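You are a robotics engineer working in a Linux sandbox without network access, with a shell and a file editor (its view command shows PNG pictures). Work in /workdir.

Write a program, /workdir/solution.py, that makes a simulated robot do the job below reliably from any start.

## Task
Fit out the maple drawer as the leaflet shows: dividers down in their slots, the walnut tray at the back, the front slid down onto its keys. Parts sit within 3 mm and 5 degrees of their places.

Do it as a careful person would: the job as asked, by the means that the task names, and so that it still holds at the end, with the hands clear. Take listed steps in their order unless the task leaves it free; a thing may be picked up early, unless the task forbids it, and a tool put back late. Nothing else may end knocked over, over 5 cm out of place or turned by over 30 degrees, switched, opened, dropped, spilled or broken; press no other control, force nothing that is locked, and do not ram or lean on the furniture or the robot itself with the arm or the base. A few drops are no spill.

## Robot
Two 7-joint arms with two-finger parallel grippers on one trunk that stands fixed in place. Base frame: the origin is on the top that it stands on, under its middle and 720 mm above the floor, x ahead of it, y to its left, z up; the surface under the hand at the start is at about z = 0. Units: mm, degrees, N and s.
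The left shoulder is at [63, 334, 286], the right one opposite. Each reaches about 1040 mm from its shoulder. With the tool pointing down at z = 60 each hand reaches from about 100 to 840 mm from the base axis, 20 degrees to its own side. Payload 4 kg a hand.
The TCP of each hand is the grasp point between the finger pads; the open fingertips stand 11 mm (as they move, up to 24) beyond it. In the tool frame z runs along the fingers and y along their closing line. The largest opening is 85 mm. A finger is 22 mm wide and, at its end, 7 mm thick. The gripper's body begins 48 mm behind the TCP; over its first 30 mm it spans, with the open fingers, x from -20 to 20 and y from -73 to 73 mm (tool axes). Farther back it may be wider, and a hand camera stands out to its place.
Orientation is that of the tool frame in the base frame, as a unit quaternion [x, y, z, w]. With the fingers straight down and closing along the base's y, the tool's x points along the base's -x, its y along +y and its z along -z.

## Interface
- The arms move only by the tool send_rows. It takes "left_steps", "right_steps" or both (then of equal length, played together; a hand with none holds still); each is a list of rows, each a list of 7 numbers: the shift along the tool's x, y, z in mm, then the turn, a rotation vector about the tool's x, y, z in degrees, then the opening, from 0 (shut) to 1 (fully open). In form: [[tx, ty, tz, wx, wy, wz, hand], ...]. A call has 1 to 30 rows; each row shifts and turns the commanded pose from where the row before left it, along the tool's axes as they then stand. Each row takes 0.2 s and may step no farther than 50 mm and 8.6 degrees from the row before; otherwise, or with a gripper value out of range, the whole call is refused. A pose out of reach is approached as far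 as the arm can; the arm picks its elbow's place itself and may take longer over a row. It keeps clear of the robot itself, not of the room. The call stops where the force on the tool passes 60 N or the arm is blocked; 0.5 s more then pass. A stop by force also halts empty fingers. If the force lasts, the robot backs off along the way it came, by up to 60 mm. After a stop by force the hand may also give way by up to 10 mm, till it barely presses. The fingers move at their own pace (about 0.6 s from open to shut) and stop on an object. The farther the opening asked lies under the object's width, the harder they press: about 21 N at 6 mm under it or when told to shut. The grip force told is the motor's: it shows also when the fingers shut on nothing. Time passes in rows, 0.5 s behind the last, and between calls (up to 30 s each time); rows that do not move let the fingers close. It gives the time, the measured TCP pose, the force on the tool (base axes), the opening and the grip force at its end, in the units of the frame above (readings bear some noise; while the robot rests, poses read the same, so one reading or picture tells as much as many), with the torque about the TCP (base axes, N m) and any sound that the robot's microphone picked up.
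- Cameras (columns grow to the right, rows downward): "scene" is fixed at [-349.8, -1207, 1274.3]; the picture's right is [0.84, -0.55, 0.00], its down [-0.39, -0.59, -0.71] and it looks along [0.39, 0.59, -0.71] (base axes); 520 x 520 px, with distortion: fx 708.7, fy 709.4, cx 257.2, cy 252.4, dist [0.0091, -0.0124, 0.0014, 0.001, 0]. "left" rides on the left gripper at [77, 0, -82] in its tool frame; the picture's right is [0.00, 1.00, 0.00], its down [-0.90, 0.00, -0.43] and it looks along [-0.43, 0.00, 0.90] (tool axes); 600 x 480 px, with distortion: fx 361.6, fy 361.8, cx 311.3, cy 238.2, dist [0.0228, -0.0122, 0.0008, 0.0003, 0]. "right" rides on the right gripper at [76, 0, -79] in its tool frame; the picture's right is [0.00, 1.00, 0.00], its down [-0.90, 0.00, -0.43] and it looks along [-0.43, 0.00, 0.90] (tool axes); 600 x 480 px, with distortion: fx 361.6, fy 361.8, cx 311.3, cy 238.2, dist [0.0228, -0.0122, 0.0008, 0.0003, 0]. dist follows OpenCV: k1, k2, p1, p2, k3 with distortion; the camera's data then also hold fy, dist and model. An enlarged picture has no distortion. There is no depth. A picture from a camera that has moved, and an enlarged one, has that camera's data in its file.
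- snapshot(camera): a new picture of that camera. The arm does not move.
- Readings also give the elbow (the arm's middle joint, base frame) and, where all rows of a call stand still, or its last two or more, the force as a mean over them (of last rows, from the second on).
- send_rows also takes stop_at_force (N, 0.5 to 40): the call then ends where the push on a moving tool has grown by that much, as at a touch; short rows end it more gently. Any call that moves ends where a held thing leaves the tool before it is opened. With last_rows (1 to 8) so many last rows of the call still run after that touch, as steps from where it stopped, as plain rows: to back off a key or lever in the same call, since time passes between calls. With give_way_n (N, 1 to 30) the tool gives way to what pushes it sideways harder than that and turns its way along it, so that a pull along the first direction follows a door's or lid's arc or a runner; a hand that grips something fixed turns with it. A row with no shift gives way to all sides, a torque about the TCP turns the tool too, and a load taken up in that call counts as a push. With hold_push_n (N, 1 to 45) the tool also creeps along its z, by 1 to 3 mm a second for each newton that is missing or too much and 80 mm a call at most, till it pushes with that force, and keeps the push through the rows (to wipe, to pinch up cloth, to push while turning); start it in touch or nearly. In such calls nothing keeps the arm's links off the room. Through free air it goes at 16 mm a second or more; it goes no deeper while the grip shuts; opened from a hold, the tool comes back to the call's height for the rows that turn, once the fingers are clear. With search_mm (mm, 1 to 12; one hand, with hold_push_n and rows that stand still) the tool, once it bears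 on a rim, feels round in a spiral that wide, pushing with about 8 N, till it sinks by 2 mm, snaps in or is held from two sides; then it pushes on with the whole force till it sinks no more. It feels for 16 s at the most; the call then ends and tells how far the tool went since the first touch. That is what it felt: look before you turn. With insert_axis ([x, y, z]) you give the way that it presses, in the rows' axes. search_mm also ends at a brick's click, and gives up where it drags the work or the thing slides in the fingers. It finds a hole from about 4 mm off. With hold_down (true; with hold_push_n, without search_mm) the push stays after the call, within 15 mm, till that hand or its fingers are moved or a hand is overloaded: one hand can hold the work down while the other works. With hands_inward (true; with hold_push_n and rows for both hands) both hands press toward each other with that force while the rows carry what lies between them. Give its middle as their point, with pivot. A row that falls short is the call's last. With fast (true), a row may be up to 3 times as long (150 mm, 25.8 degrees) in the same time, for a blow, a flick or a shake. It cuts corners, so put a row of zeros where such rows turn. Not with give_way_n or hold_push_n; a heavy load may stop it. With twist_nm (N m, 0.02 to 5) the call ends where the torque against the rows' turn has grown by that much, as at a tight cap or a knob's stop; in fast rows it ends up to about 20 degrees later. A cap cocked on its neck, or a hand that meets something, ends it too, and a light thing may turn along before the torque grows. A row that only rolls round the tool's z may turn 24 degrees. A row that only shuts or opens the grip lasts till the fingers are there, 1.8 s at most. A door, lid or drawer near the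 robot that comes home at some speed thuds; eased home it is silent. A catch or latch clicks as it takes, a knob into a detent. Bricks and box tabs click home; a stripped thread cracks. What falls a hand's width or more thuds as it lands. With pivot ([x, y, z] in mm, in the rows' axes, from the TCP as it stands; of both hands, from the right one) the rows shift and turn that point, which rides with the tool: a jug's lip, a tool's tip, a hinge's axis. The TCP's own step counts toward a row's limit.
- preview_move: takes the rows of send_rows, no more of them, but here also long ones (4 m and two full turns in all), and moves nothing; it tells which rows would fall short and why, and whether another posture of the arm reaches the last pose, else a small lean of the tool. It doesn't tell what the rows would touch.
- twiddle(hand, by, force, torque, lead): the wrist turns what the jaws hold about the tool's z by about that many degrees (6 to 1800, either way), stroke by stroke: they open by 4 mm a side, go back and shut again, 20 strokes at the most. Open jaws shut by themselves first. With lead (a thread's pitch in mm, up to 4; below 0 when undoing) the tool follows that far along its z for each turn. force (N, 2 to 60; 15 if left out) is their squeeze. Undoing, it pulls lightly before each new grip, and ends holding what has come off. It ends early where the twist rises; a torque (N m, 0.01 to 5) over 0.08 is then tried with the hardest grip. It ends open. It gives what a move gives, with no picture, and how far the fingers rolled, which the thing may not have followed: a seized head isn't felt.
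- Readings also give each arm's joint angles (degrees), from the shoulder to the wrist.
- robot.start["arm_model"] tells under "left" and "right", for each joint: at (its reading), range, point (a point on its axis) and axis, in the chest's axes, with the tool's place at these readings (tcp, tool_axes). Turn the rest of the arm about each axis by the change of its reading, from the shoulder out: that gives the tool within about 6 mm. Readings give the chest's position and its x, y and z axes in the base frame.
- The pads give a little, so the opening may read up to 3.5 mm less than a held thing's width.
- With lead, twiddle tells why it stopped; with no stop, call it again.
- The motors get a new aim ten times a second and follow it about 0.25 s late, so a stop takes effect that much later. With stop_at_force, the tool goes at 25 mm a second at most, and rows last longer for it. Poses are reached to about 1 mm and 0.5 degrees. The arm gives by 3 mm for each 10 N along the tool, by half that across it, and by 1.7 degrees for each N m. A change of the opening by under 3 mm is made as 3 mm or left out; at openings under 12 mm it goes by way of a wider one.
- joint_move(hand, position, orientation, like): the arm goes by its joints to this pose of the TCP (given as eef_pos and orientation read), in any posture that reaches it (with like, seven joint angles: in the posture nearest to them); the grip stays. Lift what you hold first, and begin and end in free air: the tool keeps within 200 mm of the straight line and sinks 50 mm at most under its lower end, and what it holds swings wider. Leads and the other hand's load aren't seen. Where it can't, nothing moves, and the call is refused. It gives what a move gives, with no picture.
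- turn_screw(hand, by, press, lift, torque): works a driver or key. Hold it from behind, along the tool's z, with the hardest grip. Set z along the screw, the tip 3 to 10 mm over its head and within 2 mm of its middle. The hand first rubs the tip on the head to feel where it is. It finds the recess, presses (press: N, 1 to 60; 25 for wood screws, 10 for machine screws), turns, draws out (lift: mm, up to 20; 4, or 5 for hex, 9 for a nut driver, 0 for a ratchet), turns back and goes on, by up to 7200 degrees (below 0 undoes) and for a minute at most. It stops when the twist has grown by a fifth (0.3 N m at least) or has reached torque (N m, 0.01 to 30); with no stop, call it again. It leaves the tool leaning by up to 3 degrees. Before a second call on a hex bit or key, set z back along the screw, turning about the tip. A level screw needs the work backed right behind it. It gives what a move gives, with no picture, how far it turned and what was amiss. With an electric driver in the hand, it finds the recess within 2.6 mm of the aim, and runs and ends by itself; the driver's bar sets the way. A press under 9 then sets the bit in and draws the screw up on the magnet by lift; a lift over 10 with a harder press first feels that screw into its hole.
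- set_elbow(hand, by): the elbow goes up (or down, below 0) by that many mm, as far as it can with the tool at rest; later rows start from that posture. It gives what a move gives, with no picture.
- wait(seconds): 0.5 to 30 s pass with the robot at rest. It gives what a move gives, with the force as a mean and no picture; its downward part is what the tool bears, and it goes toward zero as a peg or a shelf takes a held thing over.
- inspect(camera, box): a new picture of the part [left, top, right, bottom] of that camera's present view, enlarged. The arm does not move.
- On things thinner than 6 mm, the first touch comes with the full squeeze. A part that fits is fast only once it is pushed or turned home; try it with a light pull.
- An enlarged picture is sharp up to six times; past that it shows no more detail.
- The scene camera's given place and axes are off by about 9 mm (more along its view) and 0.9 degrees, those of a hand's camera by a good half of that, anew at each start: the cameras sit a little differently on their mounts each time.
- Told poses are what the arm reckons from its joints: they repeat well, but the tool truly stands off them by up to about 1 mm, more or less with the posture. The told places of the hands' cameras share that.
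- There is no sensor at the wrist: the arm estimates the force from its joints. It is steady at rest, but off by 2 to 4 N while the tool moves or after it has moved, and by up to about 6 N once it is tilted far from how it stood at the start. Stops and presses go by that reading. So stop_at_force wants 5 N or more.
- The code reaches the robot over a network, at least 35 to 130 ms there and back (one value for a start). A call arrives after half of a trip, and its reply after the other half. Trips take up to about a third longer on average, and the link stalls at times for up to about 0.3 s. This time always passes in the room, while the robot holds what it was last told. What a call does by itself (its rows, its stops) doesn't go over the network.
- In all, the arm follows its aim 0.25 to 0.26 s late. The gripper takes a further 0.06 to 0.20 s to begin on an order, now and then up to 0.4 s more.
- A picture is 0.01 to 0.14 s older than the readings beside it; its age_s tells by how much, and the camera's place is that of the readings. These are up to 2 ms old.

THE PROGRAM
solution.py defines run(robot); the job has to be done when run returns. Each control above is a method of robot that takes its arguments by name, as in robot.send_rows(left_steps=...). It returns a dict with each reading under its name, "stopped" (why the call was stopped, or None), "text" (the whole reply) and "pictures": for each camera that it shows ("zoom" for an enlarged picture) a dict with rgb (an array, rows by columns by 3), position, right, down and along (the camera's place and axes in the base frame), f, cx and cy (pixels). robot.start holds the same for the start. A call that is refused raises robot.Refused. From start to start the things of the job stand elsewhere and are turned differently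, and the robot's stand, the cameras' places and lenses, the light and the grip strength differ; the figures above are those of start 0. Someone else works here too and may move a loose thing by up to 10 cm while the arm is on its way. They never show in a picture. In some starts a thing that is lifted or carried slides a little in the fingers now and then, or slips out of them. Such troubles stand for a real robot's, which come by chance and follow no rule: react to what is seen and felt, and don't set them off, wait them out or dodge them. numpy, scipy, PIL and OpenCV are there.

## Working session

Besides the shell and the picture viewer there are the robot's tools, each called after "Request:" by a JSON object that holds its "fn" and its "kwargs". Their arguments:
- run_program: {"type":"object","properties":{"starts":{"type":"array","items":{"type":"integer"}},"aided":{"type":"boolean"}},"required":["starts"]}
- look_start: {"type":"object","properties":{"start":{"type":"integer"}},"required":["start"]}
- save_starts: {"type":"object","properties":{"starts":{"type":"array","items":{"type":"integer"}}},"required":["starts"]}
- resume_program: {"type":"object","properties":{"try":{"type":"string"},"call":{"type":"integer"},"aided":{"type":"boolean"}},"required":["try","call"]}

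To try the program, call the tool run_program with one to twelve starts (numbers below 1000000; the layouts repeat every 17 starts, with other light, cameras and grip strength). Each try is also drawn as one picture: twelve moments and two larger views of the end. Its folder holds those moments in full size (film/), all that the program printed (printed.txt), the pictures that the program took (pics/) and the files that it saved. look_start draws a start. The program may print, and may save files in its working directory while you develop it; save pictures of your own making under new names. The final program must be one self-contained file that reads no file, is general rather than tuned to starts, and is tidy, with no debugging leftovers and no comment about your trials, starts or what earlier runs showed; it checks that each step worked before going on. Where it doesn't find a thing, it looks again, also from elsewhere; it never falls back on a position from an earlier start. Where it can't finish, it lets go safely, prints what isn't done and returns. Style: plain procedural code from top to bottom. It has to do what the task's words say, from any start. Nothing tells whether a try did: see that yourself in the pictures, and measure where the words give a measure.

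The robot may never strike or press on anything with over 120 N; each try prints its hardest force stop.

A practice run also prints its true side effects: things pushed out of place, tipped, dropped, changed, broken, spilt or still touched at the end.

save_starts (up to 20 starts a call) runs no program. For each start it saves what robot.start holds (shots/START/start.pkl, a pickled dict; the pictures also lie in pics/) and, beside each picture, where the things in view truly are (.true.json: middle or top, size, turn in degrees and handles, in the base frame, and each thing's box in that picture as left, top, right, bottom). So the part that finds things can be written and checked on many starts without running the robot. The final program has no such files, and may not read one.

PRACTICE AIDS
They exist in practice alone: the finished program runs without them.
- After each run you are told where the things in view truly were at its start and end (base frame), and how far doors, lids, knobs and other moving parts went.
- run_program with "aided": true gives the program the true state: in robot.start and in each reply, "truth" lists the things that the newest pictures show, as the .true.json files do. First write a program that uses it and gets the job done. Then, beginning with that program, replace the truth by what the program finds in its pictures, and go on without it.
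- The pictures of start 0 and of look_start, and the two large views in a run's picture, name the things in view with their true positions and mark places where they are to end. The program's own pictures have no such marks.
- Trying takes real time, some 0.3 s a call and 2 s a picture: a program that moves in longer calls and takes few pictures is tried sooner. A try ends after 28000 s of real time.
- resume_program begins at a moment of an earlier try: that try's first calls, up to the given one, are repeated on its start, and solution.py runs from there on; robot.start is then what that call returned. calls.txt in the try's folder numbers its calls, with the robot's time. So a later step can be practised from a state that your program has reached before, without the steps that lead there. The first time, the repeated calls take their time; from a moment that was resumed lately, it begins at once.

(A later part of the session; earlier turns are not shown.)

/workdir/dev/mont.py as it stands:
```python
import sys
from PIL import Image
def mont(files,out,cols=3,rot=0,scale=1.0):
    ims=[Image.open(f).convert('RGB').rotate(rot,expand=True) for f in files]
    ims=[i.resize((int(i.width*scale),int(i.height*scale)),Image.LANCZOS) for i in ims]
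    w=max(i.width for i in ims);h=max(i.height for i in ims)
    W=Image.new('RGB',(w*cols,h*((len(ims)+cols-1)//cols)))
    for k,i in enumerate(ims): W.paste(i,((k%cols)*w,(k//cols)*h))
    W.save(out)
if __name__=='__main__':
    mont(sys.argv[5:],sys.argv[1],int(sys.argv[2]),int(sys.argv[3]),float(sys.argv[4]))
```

Request:
{"fn": "run_program", "kwargs": {"starts": [4]}}

```text
start 4: the program ran to its end; ended at 140 s after 142 calls; force stops 0; side effects: none; picture: runs/005_start4/film.png
truly, at the start (base frame, mm): maple drawer box middle [384.0, -44.0, 43.0], turned 2.0 degrees; long divider middle [355.0, 150.0, 26.0], turned 0.0 degrees; long divider middle [355.0, 240.0, 26.0], turned 0.0 degrees; cross divider middle [355.0, 195.0, 26.0], turned 0.0 degrees; cross divider middle [355.0, 285.0, 26.0], turned 0.0 degrees; side divider middle [240.0, -415.0, 26.0], turned -90.0 degrees; side divider middle [326.0, -415.0, 26.0], turned -90.0 degrees; middle divider middle [283.0, -415.0, 26.0], turned -90.0 degrees; walnut top tray middle [329.0, -248.0, 17.0], turned 0.0 degrees; walnut slat middle [369.0, -415.0, 20.0], turned -90.0 degrees; walnut slat middle [412.0, -415.0, 20.0], turned -90.0 degrees; walnut slat middle [455.0, -415.0, 20.0], turned -90.0 degrees; sage drawer front middle [362.0, 460.0, 53.0], turned 11.0 degrees; drawer leaflet middle [665.0, -7.0, 133.0], turned -88.0 degrees
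truly, at the end (base frame, mm): maple drawer box middle [384.0, -44.0, 43.0], turned 2.0 degrees; long divider middle [355.0, 150.0, 26.0], turned 0.0 degrees; long divider middle [355.0, 240.0, 26.0], turned 0.0 degrees; cross divider middle [355.0, 195.0, 26.0], turned 0.0 degrees; cross divider middle [355.0, 285.0, 26.0], turned 0.0 degrees; side divider middle [240.0, -415.0, 26.0], turned -90.0 degrees; side divider middle [326.0, -415.0, 26.0], turned -90.0 degrees; middle divider middle [283.0, -415.0, 26.0], turned -90.0 degrees; walnut top tray middle [329.0, -248.0, 17.0], turned 0.0 degrees; walnut slat middle [369.0, -415.0, 20.0], turned -90.0 degrees; walnut slat middle [412.0, -415.0, 20.0], turned -90.0 degrees; walnut slat middle [455.0, -415.0, 20.0], turned -90.0 degrees; sage drawer front middle [362.0, 460.0, 53.0], turned 11.0 degrees
4.3, 84.8, 36.1] [384.1, -63.4, 318.7] []
90 35 330 [-10.4, 10.3, -27.8, 111.6, -36.1, 54.0, 93.9] [383.8, 73.9, 287.3] []
135 17 380 [42.9, 6.1, -8.5, 92.0, 3.0, 64.8, -7.3] [349.1, -8.7, 364.8] []
180 17 330 [62.0, 15.9, -2.3, 89.0, 17.2, 68.7, -69.9] [334.8, -44.7, 314.4] []
180 0 330 [45.7, 27.8, -2.6, 67.6, 1.1, 84.7, -47.8] [404.0, -44.0, 319.0] []
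225 17 380 [69.3, 30.2, 9.3, 58.3, 11.8, 96.8, -105.3] [348.4, -80.1, 362.8] []
270 17 330 [63.8, 44.2, 17.4, 42.3, -1.1, 107.7, -139.9] [384.2, -93.8, 314.1] []
t: 67.9
left_eef_pos: [343.6, 554.7, 236.4]
left_orientation: [0.621, 0.754, -0.136, 0.167]
left_ft_force: [2.3, 0.9, 0.8]
left_mean force: [2.24, 0.89, 0.76]
left_ft_torque: [-0.04, 0.36, 0.09]
left_opening: 85.2
left_grip_force: 0.0
left_joint angles: [-61.7, 23.6, -10.9, 96.5, -15.0, 77.1, -44.4]
left_elbow: [134.0, 480.1, 672.1]
right_eef_pos: [300.3, -560.1, 379.7]
right_orientation: [0.259, 0.966, 0.0, 0.0]
right_ft_force: [-0.7, 1.2, -0.7]
right_mean force: [-0.6, 1.24, -0.67]
right_ft_torque: [-0.3, -0.08, -0.1]
right_opening: 85.2
right_grip_force: 0.0
right_joint angles: [-106.0, 30.6, -100.9, 89.0, 30.3, 96.5, 157.1]
right_elbow: [-10.0, -526.8, 650.9]
chest position: [-0.1, -0.2, 285.9]
chest axes: [[1.0, 0.0, 0.0], [0.0, 1.0, 0.0], [0.0, 0.0, 1.0]]
0 17 380 [8.5, 44.7, -64.9, 50.9, 25.7, 111.8, 121.2] [432.4, -43.1, 365.4] []
0 17 300 [4.3, 47.3, -64.1, 64.3, 26.6, 98.9, 120.5] [434.7, -44.3, 284.7] []
0 0 330 [-0.2, 29.6, -70.0, 85.2, 27.8, 84.6, 110.0] [363.9, -44.3, 317.9] []
0 35 330 [13.7, 56.2, -49.4, 37.5, 17.9, 117.3, 132.2] [478.9, -44.1, 292.7] ['right hand out of reach, approached as far as the arm can: row 5 (row 5: joint 6 at its end (1 is at the shoulder); short by 23.0 mm and 6.0 degrees)']
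-45 17 380 [-3.9, 27.3, -47.2, 71.4, 2.6, 90.9, 94.9] [419.8, -78.7, 364.6] []
-90 17 330 [-9.6, 10.4, -40.0, 98.9, -8.5, 64.8, 63.7] [383.7, -94.5, 314.1] []
-90 0 330 [20.1, 22.5, -34.6, 80.5, 12.6, 80.8, 35.4] [384.7, -24.0, 318.2] []
-90 35 330 [-50.4, 14.2, -57.8, 112.8, -27.4, 58.0, 97.9] [383.2, -162.0, 287.5] []
-135 17 380 [-61.3, -21.0, -72.4, 99.3, -30.0, 73.9, 37.6] [348.7, -79.0, 364.1] []
-180 17 330 [-65.4, -42.7, -71.8, 100.6, -38.9, 77.1, -4.3] [334.6, -44.2, 314.2] []
-180 0 330 [-98.7, -40.6, -93.6, 79.4, -40.4, 95.6, -0.8] [403.5, -43.8, 318.7] []
-225 17 380 [-81.4, -52.1, -71.9, 74.7, -40.5, 103.3, -51.0] [348.8, -8.8, 363.7] []
-270 17 330 [-97.4, -54.2, -89.0, 62.5, -40.3, 110.2, -99.6] [383.6, 5.6, 314.3] []
```

```bash
cd /workdir/runs/005_start4; python3 ../../dev/mont.py /tmp/m1.png 3 180 1 slotA.png slotA_z0.png slotA_z1.png long.png long_z0.png long_z1.png long_z3.png long_z4.png longtop_z1.png;  python3 ../../dev/mont.py /tmp/m2.png 3 180 1 fronttop.png frontback.png frontback_z0.png frontback_z1.png keys.png keys_z0.png keystop.png keystop_z0.png fronttop_z0.png; python3 ../../dev/mont.py /tmp/m3.png 3 180 1 tray.png tray_z0.png rack.png slats.png slats_z0.png slats_z1.png shorts.png shorts_z0.png shorts_z1.png
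```

```text
(no output)
```

View /tmp/m1.png

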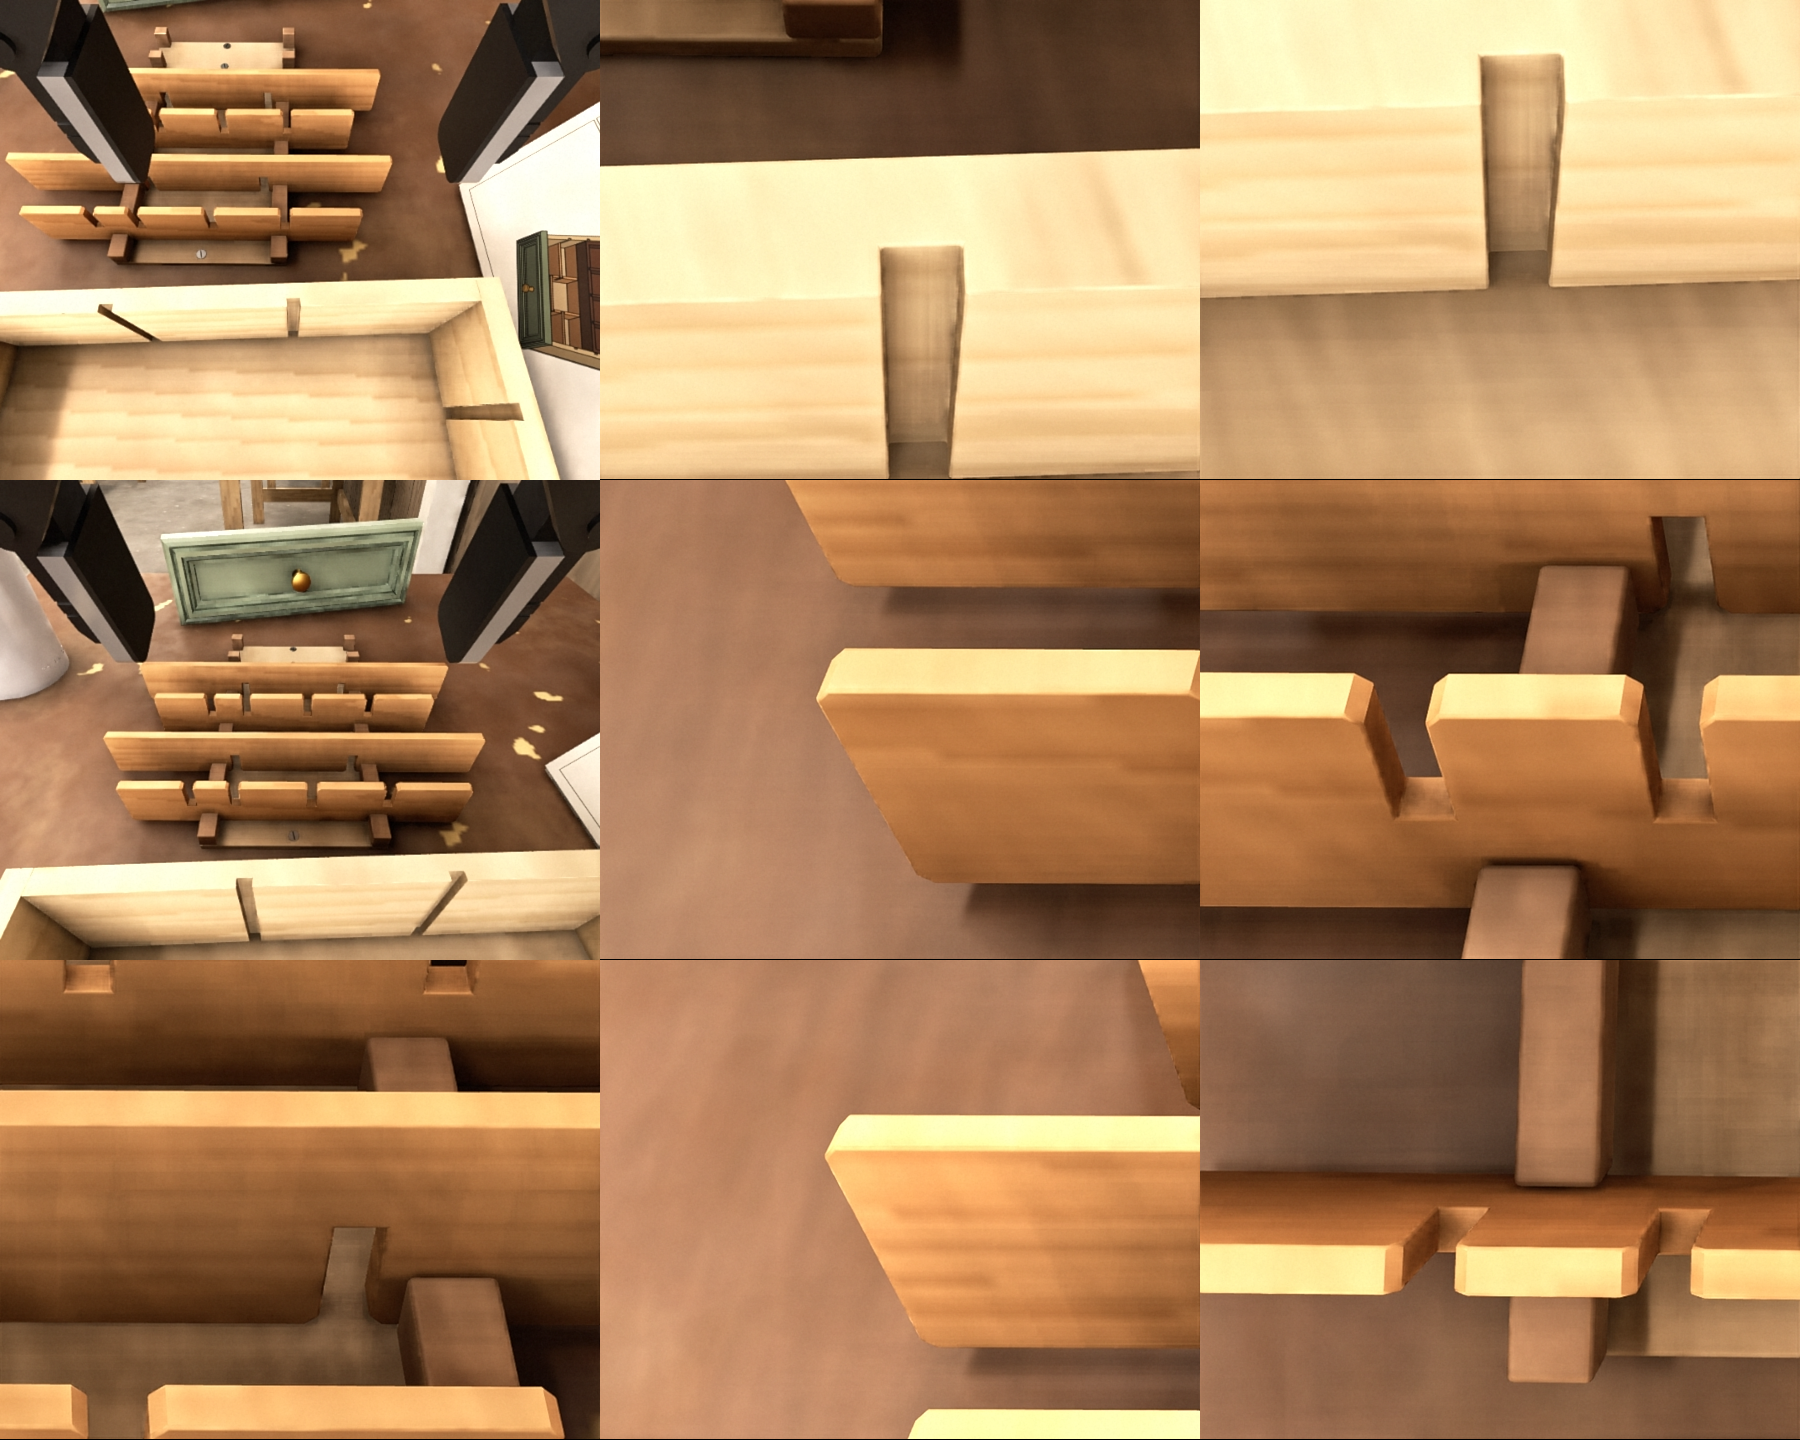

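View /tmp/m2.png

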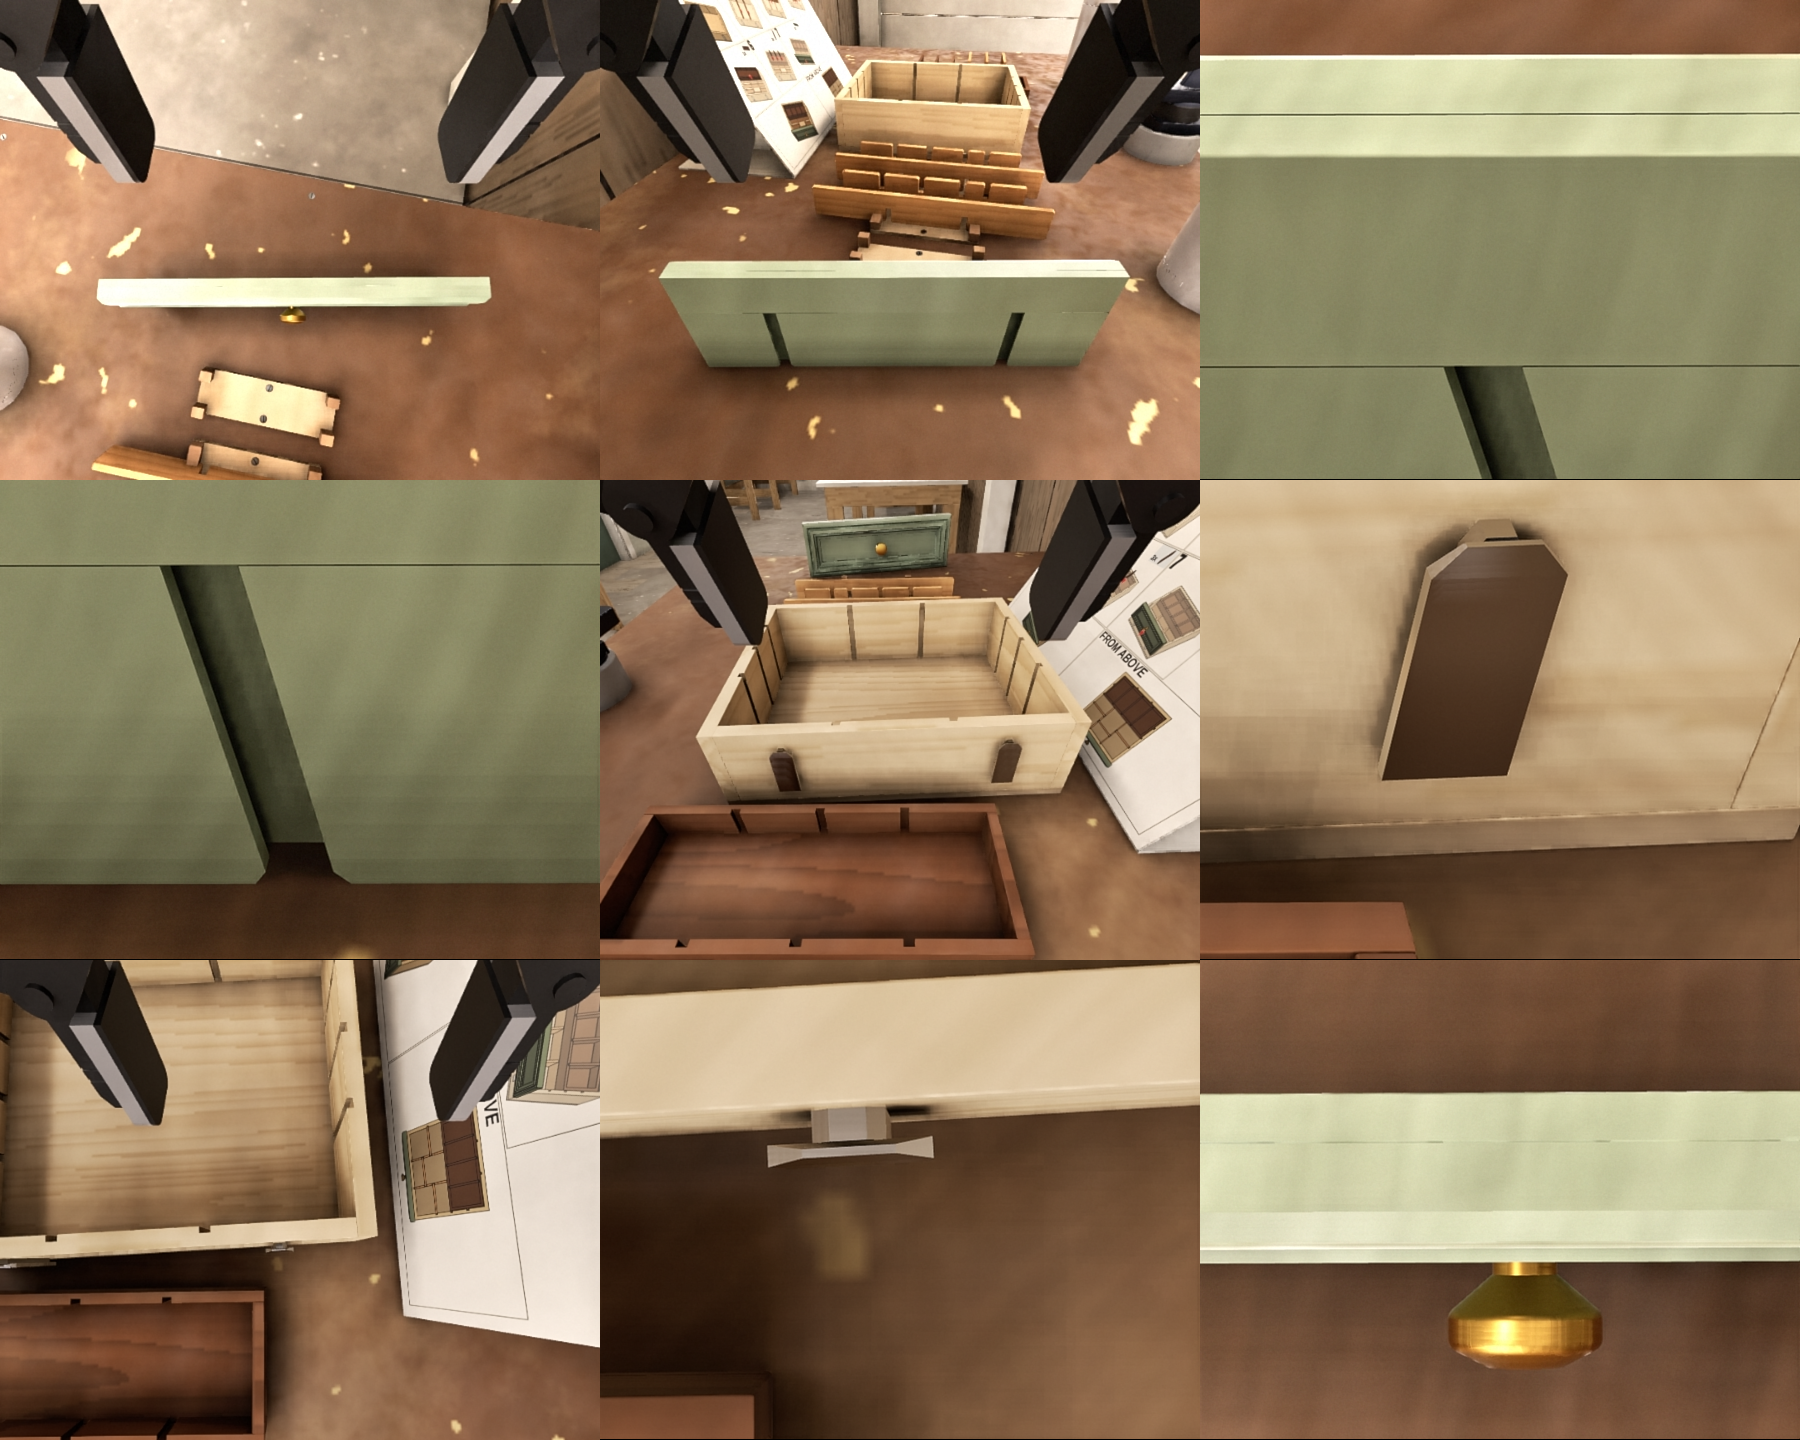

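View /tmp/m3.png

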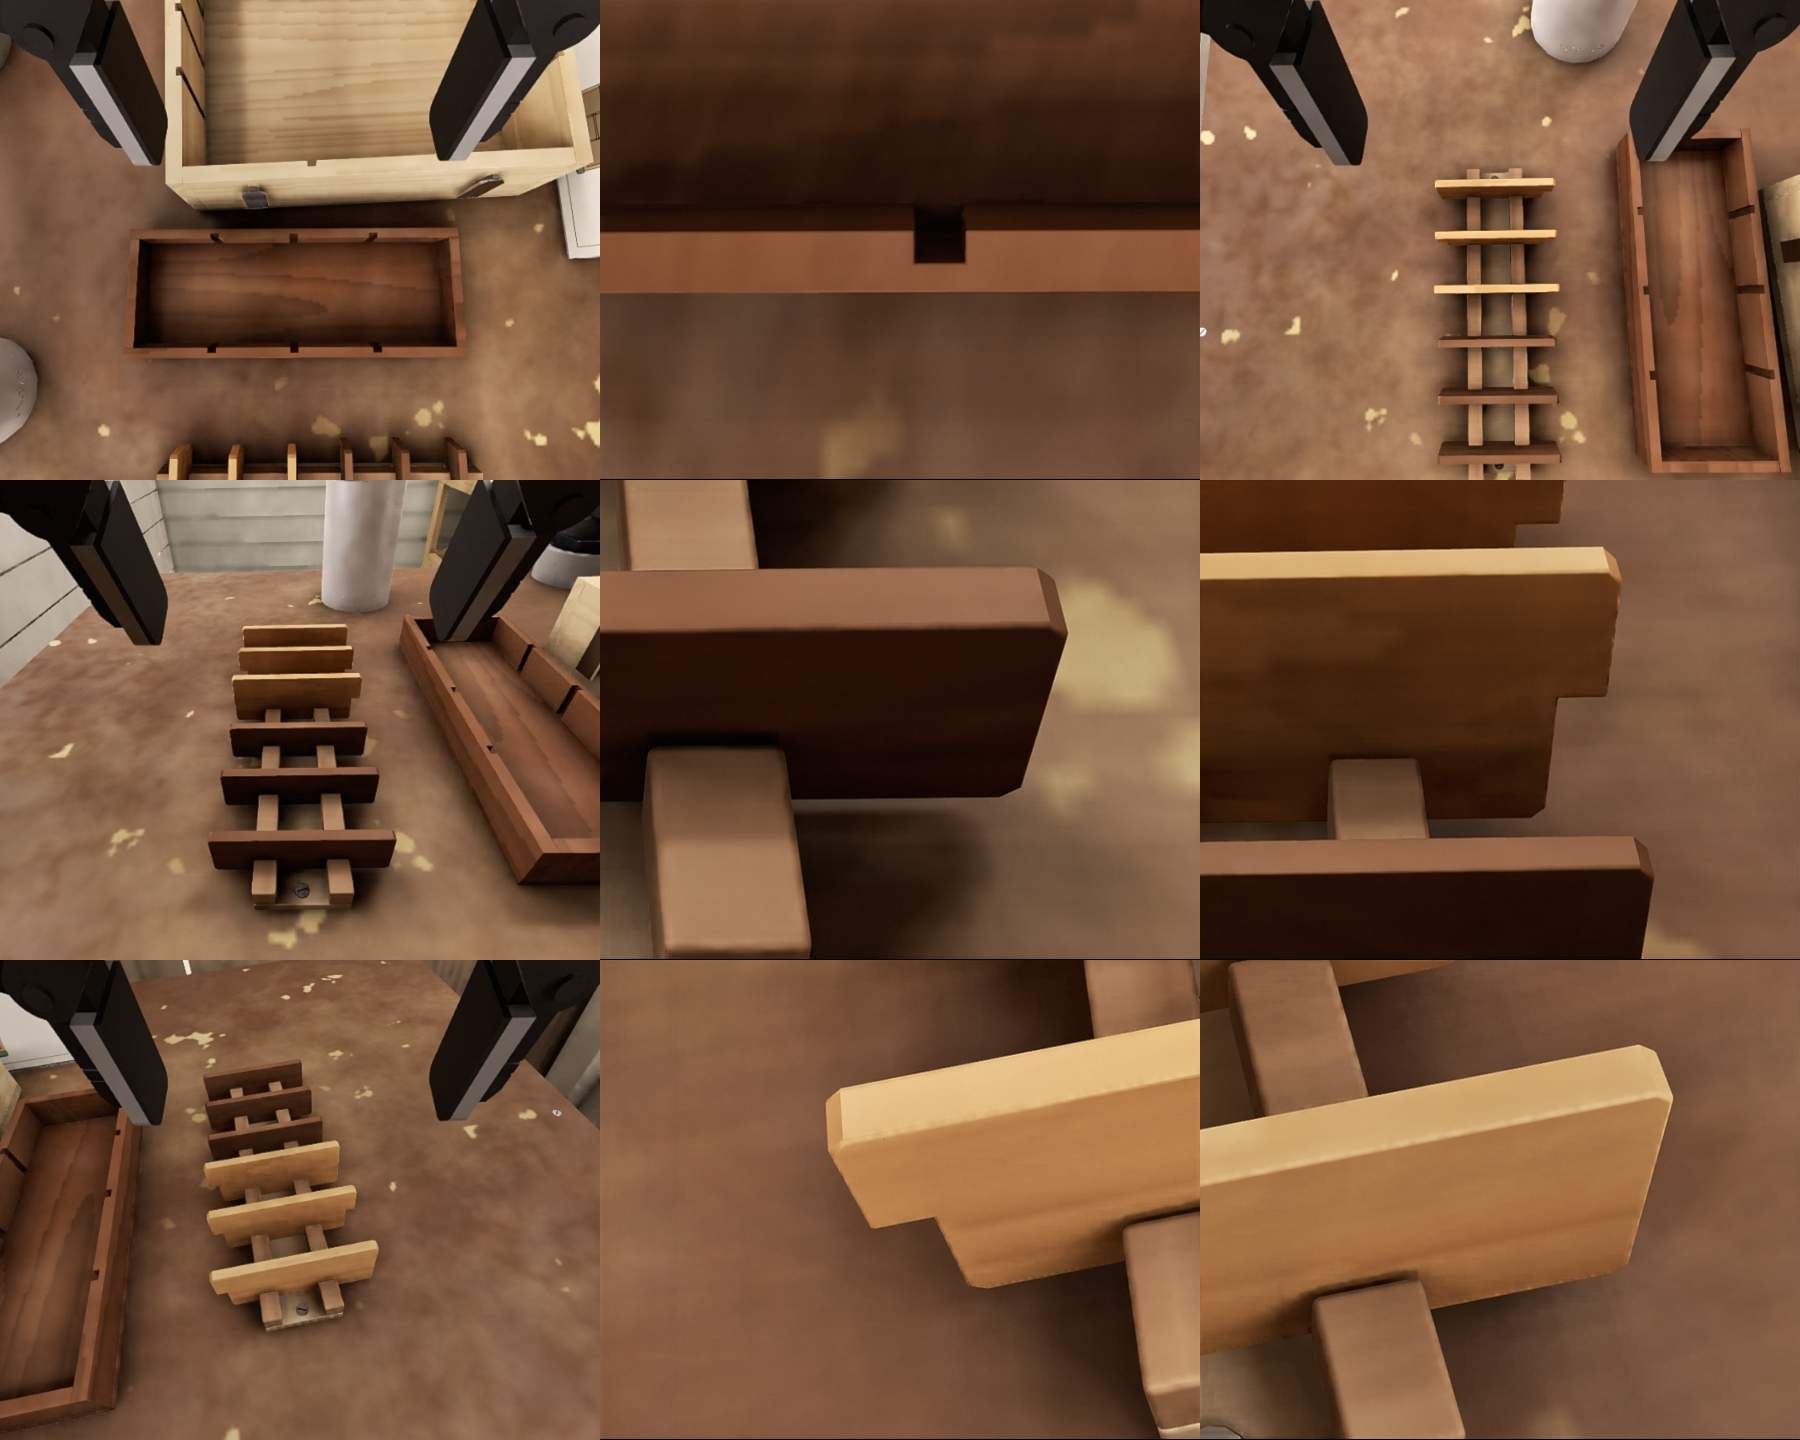

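```bash
cd /workdir; cat > /tmp/a.py <<'EOF'
import pickle,numpy as np
from scipy.spatial.transform import Rotation as Rot
np.set_printoptions(precision=3,suppress=True,linewidth=200)
S=pickle.load(open('runs/005_start4/shots.pkl','rb'))
print(S[0]['read'])
for s in S:
    if '_z' in s['name']: continue
    h=s['hand'];p=s['pic'];r=s['read']
    R=Rot.from_quat(r[h+'_orientation']).as_matrix()
    C=np.stack([p['right'],p['down'],p['along']],1)
    print(s['name'],R.T@(p['position']-np.array(r[h+'_eef_pos'])),Rot.from_matrix(R.T@C).as_euler('zyx',degrees=True))
z=[s for s in S if s['name']=='slotA_z0'][0]['pic']; print({k:v for k,v in z.items() if k!='rgb'}, z['rgb'].shape)
z=[s for s in S if s['name']=='slotA'][0]['pic']; print({k:v for k,v in z.items() if k!='rgb'}, z['rgb'].shape)
for s in range(17):
    st=pickle.load(open(f'shots/{s}/start.pkl','rb'))
    o=[]
    for h in('left','right'):
        p=st['pictures'][h];R=np.array(st['arm_model'][h]['tool_axes']).T
        C=np.stack([p['right'],p['down'],p['along']],1)
        o+=[R.T@(p['position']-np.array(st[h+'_eef_pos'])),Rot.from_matrix(R.T@C).as_euler('zyx',degrees=True),p['f'],p['cx'],p['cy']]
    print(s,*o)
EOF
python3 /tmp/a.py
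```

```text
{'left_eef_pos': [433.9, -43.7, 364.8], 'left_orientation': [0.0, 0.989, -0.001, -0.146], 'left_ft_force': [1.2, 0.4, -1.3], 'left_mean force': [0.92, 0.53, -1.35], 'left_ft_torque': [0.04, 0.51, 0.14], 'left_opening': 85.2, 'left_grip_force': 0.0, 'left_joint angles': [29.4, 46.3, -34.9, 33.4, 11.4, 115.1, 126.9], 'left_elbow': [325.7, 187.9, 579.0]}
L00 [ 76.15    0.516 -81.682] [ 90.063 -25.434   0.088]
L01 [ 76.369   0.5   -81.724] [ 90.114 -25.498   0.027]
L02 [ 76.026   0.552 -81.497] [ 90.113 -25.487   0.112]
L03 [ 75.861   0.607 -81.908] [ 90.087 -25.382   0.01 ]
L04 [ 76.047   0.058 -81.835] [ 90.097 -25.502   0.022]
L05 [ 76.135  -0.859 -81.753] [ 90.001 -25.448  -0.022]
L06 [ 76.134  -0.854 -81.588] [ 90.027 -25.395  -0.09 ]
L07 [ 76.378  -0.789 -81.966] [ 90.031 -25.427  -0.147]
L08 [ 76.94   -1.102 -81.552] [ 90.097 -25.481   0.015]
L09 [ 77.614  -0.854 -81.342] [ 90.049 -25.555   0.01 ]
L10 [ 77.598  -0.71  -81.6  ] [ 90.081 -25.531   0.027]
L11 [ 77.83   -0.114 -81.189] [ 90.058 -25.543   0.028]
L12 [ 77.52    0.946 -81.615] [ 90.123 -25.467   0.104]
slotA [ 76.104  -0.438 -81.702] [ 90.149 -25.441   0.079]
long [ 76.019  -1.02  -81.13 ] [ 90.028 -25.469   0.009]
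longtop [ 75.969  -0.832 -81.735] [ 90.061 -25.43   -0.153]
fronttop [ 76.382  -0.957 -81.552] [ 90.008 -25.504   0.037]
frontback [ 77.546   1.146 -81.791] [ 90.126 -25.558   0.202]
R00 [ 76.711  -0.507 -80.786] [ 90.097 -25.428   0.059]
R01 [ 76.746  -0.682 -80.562] [ 90.086 -25.429   0.032]
R02 [ 77.199  -0.515 -80.499] [ 90.041 -25.455   0.016]
R03 [ 76.69   -0.51  -80.935] [ 90.154 -25.37    0.046]
R04 [ 76.509  -0.903 -80.55 ] [ 90.002 -25.556  -0.013]
R05 [ 75.874  -0.093 -80.527] [ 90.078 -25.491   0.049]
R06 [ 76.256  -0.185 -80.27 ] [ 90.167 -25.544   0.128]
R07 [ 75.695  -0.113 -81.17 ] [ 90.132 -25.466   0.045]
R08 [ 76.233   0.386 -80.66 ] [ 90.047 -25.547   0.007]
R09 [ 76.559   0.6   -80.308] [ 90.126 -25.628   0.007]
R10 [ 76.699   0.453 -80.4  ] [ 90.143 -25.563   0.032]
R11 [ 77.169   0.815 -80.288] [ 90.111 -25.486  -0.09 ]
R12 [ 77.279  -0.063 -80.426] [ 90.077 -25.401  -0.061]
keys [ 77.577  -0.128 -80.96 ] [ 90.088 -25.417   0.004]
keystop [ 77.139   0.027 -80.438] [ 90.158 -25.448   0.066]
tray [ 77.366   0.118 -80.16 ] [ 90.109 -25.483  -0.017]
rack [ 76.555   0.372 -80.621] [ 90.078 -25.561  -0.095]
slats [ 77.375   0.538 -80.461] [ 90.04  -25.609   0.056]
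shorts [ 76.895  -0.259 -80.447] [ 90.134 -25.433   0.204]
{'position': array([426.4,  17.1, 265.6]), 'right': array([-1.   , -0.003,  0.003]), 'down': array([-0.002,  0.903,  0.43 ]), 'along': array([-0.004,  0.43 , -0.903]), 'f': 2167.6, 'cx': 307.8, 'cy': 569.9, 'age_s': 0.088} (479, 600, 3)
{'position': array([426.4,  17.1, 265.6]), 'right': array([-1.   , -0.003,  0.003]), 'down': array([-0.002,  0.903,  0.43 ]), 'along': array([-0.004,  0.43 , -0.903]), 'f': 361.6, 'cx': 311.3, 'cy': 238.2, 'fy': 361.8, 'dist': array([ 0.023, -0.012,  0.001,  0.   ,  0.   ]), 'model': 'radial', 'age_s': 0.089} (480, 600, 3)
0 [ 77.533  -1.268 -81.877] [ 90.031 -25.527   0.033] 361.6 311.3 238.2 [ 76.008   0.507 -77.992] [ 90.046 -25.53    0.025] 361.6 311.3 238.2
1 [ 77.568   0.969 -81.631] [ 90.043 -25.44   -0.011] 361.6 311.3 238.2 [ 76.172  -0.037 -80.522] [ 90.026 -25.433  -0.002] 361.6 311.3 238.2
2 [ 75.859  -0.467 -81.838] [ 90.137 -25.419   0.024] 361.6 311.3 238.2 [ 77.676  -0.116 -80.118] [ 90.135 -25.408   0.012] 361.6 311.3 238.2
3 [ 76.842  -0.916 -81.462] [ 89.943 -25.528  -0.057] 361.6 311.3 238.2 [ 77.376   0.096 -80.823] [ 89.965 -25.531  -0.06 ] 361.6 311.3 238.2
4 [ 75.959   0.676 -81.838] [ 90.146 -25.439   0.123] 361.6 311.3 238.2 [ 77.149  -0.713 -80.354] [ 90.133 -25.431   0.11 ] 361.6 311.3 238.2
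5 [ 75.945  -0.243 -81.644] [ 90.038 -25.498  -0.009] 361.6 311.3 238.2 [ 77.211  -0.3   -80.385] [ 90.032 -25.513  -0.   ] 361.6 311.3 238.2
6 [ 77.062  -0.833 -81.531] [ 89.965 -25.535   0.002] 361.6 311.3 238.2 [ 77.22    0.711 -80.377] [ 89.955 -25.526   0.01 ] 361.6 311.3 238.2
7 [ 77.917  -0.337 -81.585] [ 90.05  -25.598  -0.019] 361.6 311.3 238.2 [ 76.307   0.612 -80.084] [ 90.06  -25.579  -0.004] 361.6 311.3 238.2
8 [ 78.002  -0.224 -81.494] [ 89.962 -25.502   0.03 ] 361.6 311.3 238.2 [ 76.777   0.639 -80.515] [ 89.959 -25.503   0.004] 361.6 311.3 238.2
9 [ 76.008   1.166 -81.793] [ 90.03  -25.487   0.064] 361.6 311.3 238.2 [ 76.815  -0.9   -80.287] [ 90.033 -25.462   0.064] 361.6 311.3 238.2
10 [ 77.733   1.133 -81.768] [ 90.091 -25.476  -0.017] 361.6 311.3 238.2 [ 76.22    0.034 -80.376] [ 90.094 -25.488  -0.016] 361.6 311.3 238.2
11 [ 77.667  -0.484 -81.331] [ 90.001 -25.504  -0.027] 361.6 311.3 238.2 [ 76.728   0.574 -80.678] [ 89.994 -25.496  -0.017] 361.6 311.3 238.2
12 [ 77.239   0.537 -81.669] [ 90.061 -25.489   0.114] 361.6 311.3 238.2 [ 76.408  -0.4   -80.692] [ 90.07  -25.494   0.097] 361.6 311.3 238.2
13 [ 76.553  -0.56  -81.438] [ 90.044 -25.562  -0.048] 361.6 311.3 238.2 [ 77.023   0.272 -80.77 ] [ 90.045 -25.563  -0.048] 361.6 311.3 238.2
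14 [ 77.682  -0.026 -81.522] [ 89.983 -25.487  -0.004] 361.6 311.3 238.2 [ 76.708   0.353 -80.492] [ 89.988 -25.487  -0.026] 361.6 311.3 238.2
15 [ 77.974   0.286 -81.63 ] [ 89.994 -25.466   0.027] 361.6 311.3 238.2 [ 76.44    0.491 -80.662] [ 89.988 -25.458   0.013] 361.6 311.3 238.2
16 [ 77.565   0.976 -81.638] [ 90.006 -25.476  -0.051] 361.6 311.3 238.2 [ 76.087   0.173 -80.707] [ 90.022 -25.468  -0.02 ] 361.6 311.3 238.2
```

```bash
cd /workdir; cat > dev/fit0.py <<'EOF'
import pickle,numpy as np,cv2
from scipy.spatial.transform import Rotation as Rot
from scipy.optimize import least_squares
np.set_printoptions(precision=3,suppress=True,linewidth=200)
def T(R=np.eye(3),p=(0,0,0)):
    M=np.eye(4);M[:3,:3]=R;M[:3,3]=p;return M
def Tz(x,y,yaw,z=0): return T(Rot.from_euler('z',yaw,degrees=True).as_matrix(),(x,y,z))
def Texp(v): return T(Rot.from_rotvec(v[3:],degrees=True).as_matrix(),v[:3])
def Tlog(M): return np.r_[M[:3,3],Rot.from_matrix(M[:3,:3]).as_rotvec(degrees=True)]
inv=np.linalg.inv
def camT(p): return T(Rot.from_matrix(np.stack([p['right'],p['down'],p['along']],1)).as_matrix(),p['position'])
def ap(M,P): return P@M[:3,:3].T+M[:3,3]
def pix(p,Q):
    x,y=Q[...,0]/Q[...,2],Q[...,1]/Q[...,2]
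    if 'dist' in p:
        k1,k2,p1,p2,k3=p['dist'];r=x*x+y*y;g=1+r*(k1+r*(k2+r*k3))
        x,y=x*g+2*p1*x*y+p2*(r+2*x*x),y*g+p1*(r+2*y*y)+2*p2*x*y
    return np.stack([p['cx']+p['f']*x,p['cy']+p.get('fy',p['f'])*y],-1)
def ray(p,uv):
    K=np.array([[p['f'],0,p['cx']],[0,p.get('fy',p['f']),p['cy']],[0,0,1]])
    xy=cv2.undistortPoints(np.array(uv,float).reshape(-1,1,2),K,np.array(p.get('dist',np.zeros(5)),float)).reshape(-1,2)
    return np.c_[xy,np.ones(len(xy))]
def hidden(eye,P,blocks):
    out=np.zeros(len(P),bool)
    d=eye-P
    d=np.where(np.abs(d)<1e-9,1e-9,d)
    for lo,hi in blocks:
        a=(np.array(lo)+.15-P)/d;b=(np.array(hi)-.15-P)/d
        t0=np.minimum(a,b).max(1);t1=np.maximum(a,b).min(1)
        out|=(t1>np.maximum(t0,0))&(t0<1)
    return out
def search(p,M,P,D,rng):
    uv=pix(p,ap(M,P));t=pix(p,ap(M,P+.1*D))-uv;t/=np.linalg.norm(t,axis=1)[:,None]
    n=np.c_[-t[:,1],t[:,0]]
    s=np.arange(-rng-1.5,rng+1.51,.5)
    img=p['rgb'].astype(np.float32)
    prof=0
    for k in(-2,-1,0,1,2):
        g=(uv[:,None]+s[None,:,None]*n[:,None]+k*t[:,None]).astype(np.float32)
        prof=prof+cv2.remap(img,g[...,0],g[...,1],cv2.INTER_CUBIC)/5
    g=np.linalg.norm(prof[:,2:]-prof[:,:-2],axis=2); s=s[1:-1]
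    pk=(g[:,1:-1]>=g[:,:-2])&(g[:,1:-1]>g[:,2:])
    sc=g[:,1:-1]*pk*np.exp(-.5*(s[1:-1]/rng)**2)
    i=sc.argmax(1)+1;r=np.arange(len(i))
    a,b,c=g[r,i-1],g[r,i],g[r,i+1]
    off=s[i]+.5*.5*(a-c)/np.minimum(a-2*b+c,-1e-6)
    ok=(sc.max(1)>6)&(uv[:,0]>rng+3)&(uv[:,0]<596-rng)&(uv[:,1]>rng+3)&(uv[:,1]<475-rng)
    return uv+off[:,None]*n,n,ok,b
def fingers(p):
    m=np.zeros((480,600),np.uint8)
    cv2.fillPoly(m,[np.array([[0,400],[85,305],[110,288],[205,288],[205,380],[165,480],[0,480]]),np.array([[600,400],[520,305],[495,288],[425,288],[425,380],[465,480],[600,480]])],1)
    return m
BOX=dict(X=150,Y=125,x=138,y=113,H=85,F=8,sx=46,w=3.5,d=4,s0=-45.5,s1=11.5,s2=60.5)
def box_segs(q):
    X,Y,x,y,H,F,w,d=[q[k] for k in 'X Y x y H F w d'.split()]
    S=[]
    for sg in(1,-1):
        S+=[((-X+2,sg*Y,H),(X-2,sg*Y,H),'outY'),((sg*X,-Y+2,H),(sg*X,Y-2,H),'outX')]
        for z,nm in((H,'in'),(F,'floor')):
            e=[-x+2,-q['sx']-w-2,-q['sx']+w+2,q['sx']-w-2,q['sx']+w+2,x-2]
            S+=[((e[i],sg*y,z),(e[i+1],sg*y,z),nm+'Y') for i in(0,2,4)]
            e=[-y+2]+[q[k]+u*(w+2) for k in('s0','s1','s2') for u in(-1,1)]+[y-2]
            S+=[((sg*x,e[i],z),(sg*x,e[i+1],z),nm+'X') for i in(0,2,4,6)]
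        for u in(1,-1):
            for c in(-q['sx'],q['sx']): S.append(((c+u*w,sg*y,F+3),(c+u*w,sg*y,H-3),'slotY'))
            for k in('s0','s1','s2'): S.append(((sg*x,q[k]+u*w,F+3),(sg*x,q[k]+u*w,H-3),'slotX'))
    return S
BLOCKS=[((-150,-125,0),(150,-113,85)),((-150,113,0),(150,125,85)),((-150,-125,0),(-138,125,85)),((138,-125,0),(150,125,85))]
def samples(S,counts=None,step=5):
    P=[];D=[];N=[];C=[]
    for k,(a,b,nm) in enumerate(S):
        a=np.array(a,float);b=np.array(b,float);L=np.linalg.norm(b-a)
        n=counts[k] if counts else max(1,int(L/step));C.append(n)
        f=(np.arange(n)+.5)/n
        P.append(a+f[:,None]*(b-a));D.append(np.tile((b-a)/L,(n,1)));N+=[nm]*n
    return np.vstack(P),np.vstack(D),np.array(N),C
def measure(p,M,P,D,rng,blocks):
    q,n,ok,g=search(p,M,P,D,rng)
    ok&=~hidden(inv(M)[:3,3],P,blocks)
    if 'dist' in p: ok&=fingers(p)[np.clip(q[:,1],0,479).astype(int),np.clip(q[:,0],0,599).astype(int)]==0
    return q,n,ok
def draw(p,M,P,name,q=None,sc=2):
    im=cv2.resize(p['rgb'][:,:,::-1].copy(),None,fx=sc,fy=sc,interpolation=cv2.INTER_CUBIC)
    for u in pix(p,ap(M,P)): cv2.circle(im,tuple(int(round(v*16)) for v in (u+.5)*sc-.5),16,(255,0,0),-1,cv2.LINE_AA,4)
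    if q is not None:
        for u in q: cv2.circle(im,tuple(int(round(v*16)) for v in (u+.5)*sc-.5),12,(0,0,255),-1,cv2.LINE_AA,4)
    cv2.imwrite(name,im)
EOF
cat > /tmp/b.py <<'EOF'
import sys;sys.path.insert(0,'/workdir/dev')
from fit0 import *
S=[s for s in pickle.load(open('runs/005_start4/shots.pkl','rb')) if s['name'][0] in 'LR']
B=Tz(384,-41,2)
P,D,N,C=samples(box_segs(BOX))
Ms=[]
for s in S:
    p=s['pic'];M=inv(camT(p))@B
    for rng,sel in((12,('outX','outY')),(8,('outX','outY')),(5,('outX','outY')),(3,None),(2,None)):
        q,n,ok=measure(p,M,P,D,rng,BLOCKS)
        if sel: ok&=np.isin(N,sel)
        f=lambda v:np.r_[((pix(p,ap(M@Texp(v),P[ok]))-q[ok])*n[ok]).sum(1),v*.05]
        r=least_squares(f,np.zeros(6),loss='cauchy',f_scale=rng/5)
        M=M@Texp(r.x)
    Ms.append(M)
    print(s['name'],ok.sum(),np.median(abs(r.fun)).round(2),Tlog(inv(B)@camT(p)@M))
q0=dict(BOX)
keys=[k for k in BOX if k not in('X','H')]
for it in range(3):
    P,D,N,_=samples(box_segs(q0),C)
    obs=[measure(s['pic'],M,P,D,2,BLOCKS) for s,M in zip(S,Ms)]
    def f(v):
        q=dict(q0);q.update(zip(keys,v[:len(keys)]));P=samples(box_segs(q),C)[0]
        return np.concatenate([((pix(s['pic'],ap(M@Texp(u),P[ok]))-q[ok])*n[ok]).sum(1) for s,M,u,(q,n,ok) in zip(S,Ms,v[len(keys):].reshape(-1,6),obs)])
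    r=least_squares(f,np.r_[[q0[k] for k in keys],np.zeros(6*len(S))],loss='cauchy',f_scale=.3,max_nfev=8)
    q0.update(zip(keys,r.x[:len(keys)]));Ms=[M@Texp(u) for M,u in zip(Ms,r.x[len(keys):].reshape(-1,6))]
    print({k:round(float(v),2) for k,v in q0.items()},np.median(abs(r.fun)))
pickle.dump(Ms,open('/tmp/Ms.pkl','wb'))
draw(S[1]['pic'],Ms[1],P[obs[1][2]],'/tmp/d.png',obs[1][0][obs[1][2]])
EOF
time python3 /tmp/b.py
```

```text
L00 679 0.88 [-6.445 -2.542 -0.364  0.662  8.142  0.498]
L01 588 0.18 [-7.939 -3.961  9.469 -0.441  0.296 -0.026]
L02 560 0.2 [-10.436  -4.513   7.018  -0.394   0.277  -0.141]
L03 683 0.26 [-6.346 -3.989 10.444 -0.522  0.316  0.019]
L04 648 0.66 [  2.831 -10.65    3.42   -6.186  -4.601  -1.91 ]
L05 617 0.61 [-1.983 -2.876 -6.674 -1.653 -0.532  0.046]
L06 558 0.75 [ 6.263 -6.98   3.857 -6.168 -0.184 -0.136]
L07 724 0.22 [ 4.178 -4.678 11.375 -0.369 -0.375  0.12 ]
L08 662 0.74 [ 4.291 -4.37   4.336 -5.587  4.002  1.754]
L09 660 0.24 [ 8.038  4.161  9.601  0.328 -0.159 -0.059]
L10 576 0.23 [10.58   3.981  7.032  0.341 -0.141 -0.183]
L11 770 0.18 [ 2.687  8.94   9.577  0.424  0.157 -0.054]
L12 552 0.61 [ 2.364  2.288 -5.973  0.71   1.01   0.27 ]
R00 772 0.13 [ 0.578 -9.829  0.625 -0.789  0.077  0.873]
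R01 615 0.15 [ 0.649 -8.793  0.456 -0.755 -0.023  0.903]
R02 680 0.16 [-0.145 -9.482  0.742 -0.926  0.045  0.643]
R03 720 0.15 [ 1.061 -8.552  0.196 -0.546 -0.027  1.006]
R04 782 0.13 [-6.1   -8.987  0.552 -0.645  0.528  0.918]
R05 559 0.28 [ 2.234 -3.369 -0.084  0.005  1.02   0.978]
R06 598 0.36 [-0.44  -3.391  0.452 -0.317  1.037  0.726]
R07 535 0.22 [ 3.02  -2.905 -0.574  0.088  0.65   1.123]
R08 780 0.13 [-9.38   3.424  0.502  0.414  0.735  0.881]
R09 709 0.17 [-4.269  7.042  0.203  0.667  0.309  0.859]
R10 700 0.17 [-3.635  7.623  1.29   0.925  0.284  0.64 ]
R11 795 0.14 [ 2.397  6.538  0.303  0.576 -0.201  0.882]
R12 733 0.16 [ 5.78   1.7    0.503  0.111 -0.489  0.868]
{'X': 150.0, 'Y': 125.06, 'x': 137.84, 'y': 112.85, 'H': 85.0, 'F': 9.15, 'sx': 45.88, 'w': 3.43, 'd': 2124.42, 's0': -46.71, 's1': 11.98, 's2': 61.61} 0.16418073453973994
{'X': 150.0, 'Y': 125.06, 'x': 137.83, 'y': 112.84, 'H': 85.0, 'F': 9.26, 'sx': 45.87, 'w': 3.43, 'd': -13.07, 's0': -46.75, 's1': 11.98, 's2': 62.63} 0.16366289559691263
{'X': 150.0, 'Y': 125.06, 'x': 137.82, 'y': 112.84, 'H': 85.0, 'F': 9.3, 'sx': 45.87, 'w': 3.43, 'd': -13.16, 's0': -46.74, 's1': 11.98, 's2': 63.74} 0.1462933381604423
real	0m11.866s
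user	0m14.844s
sys	0m0.392s
```

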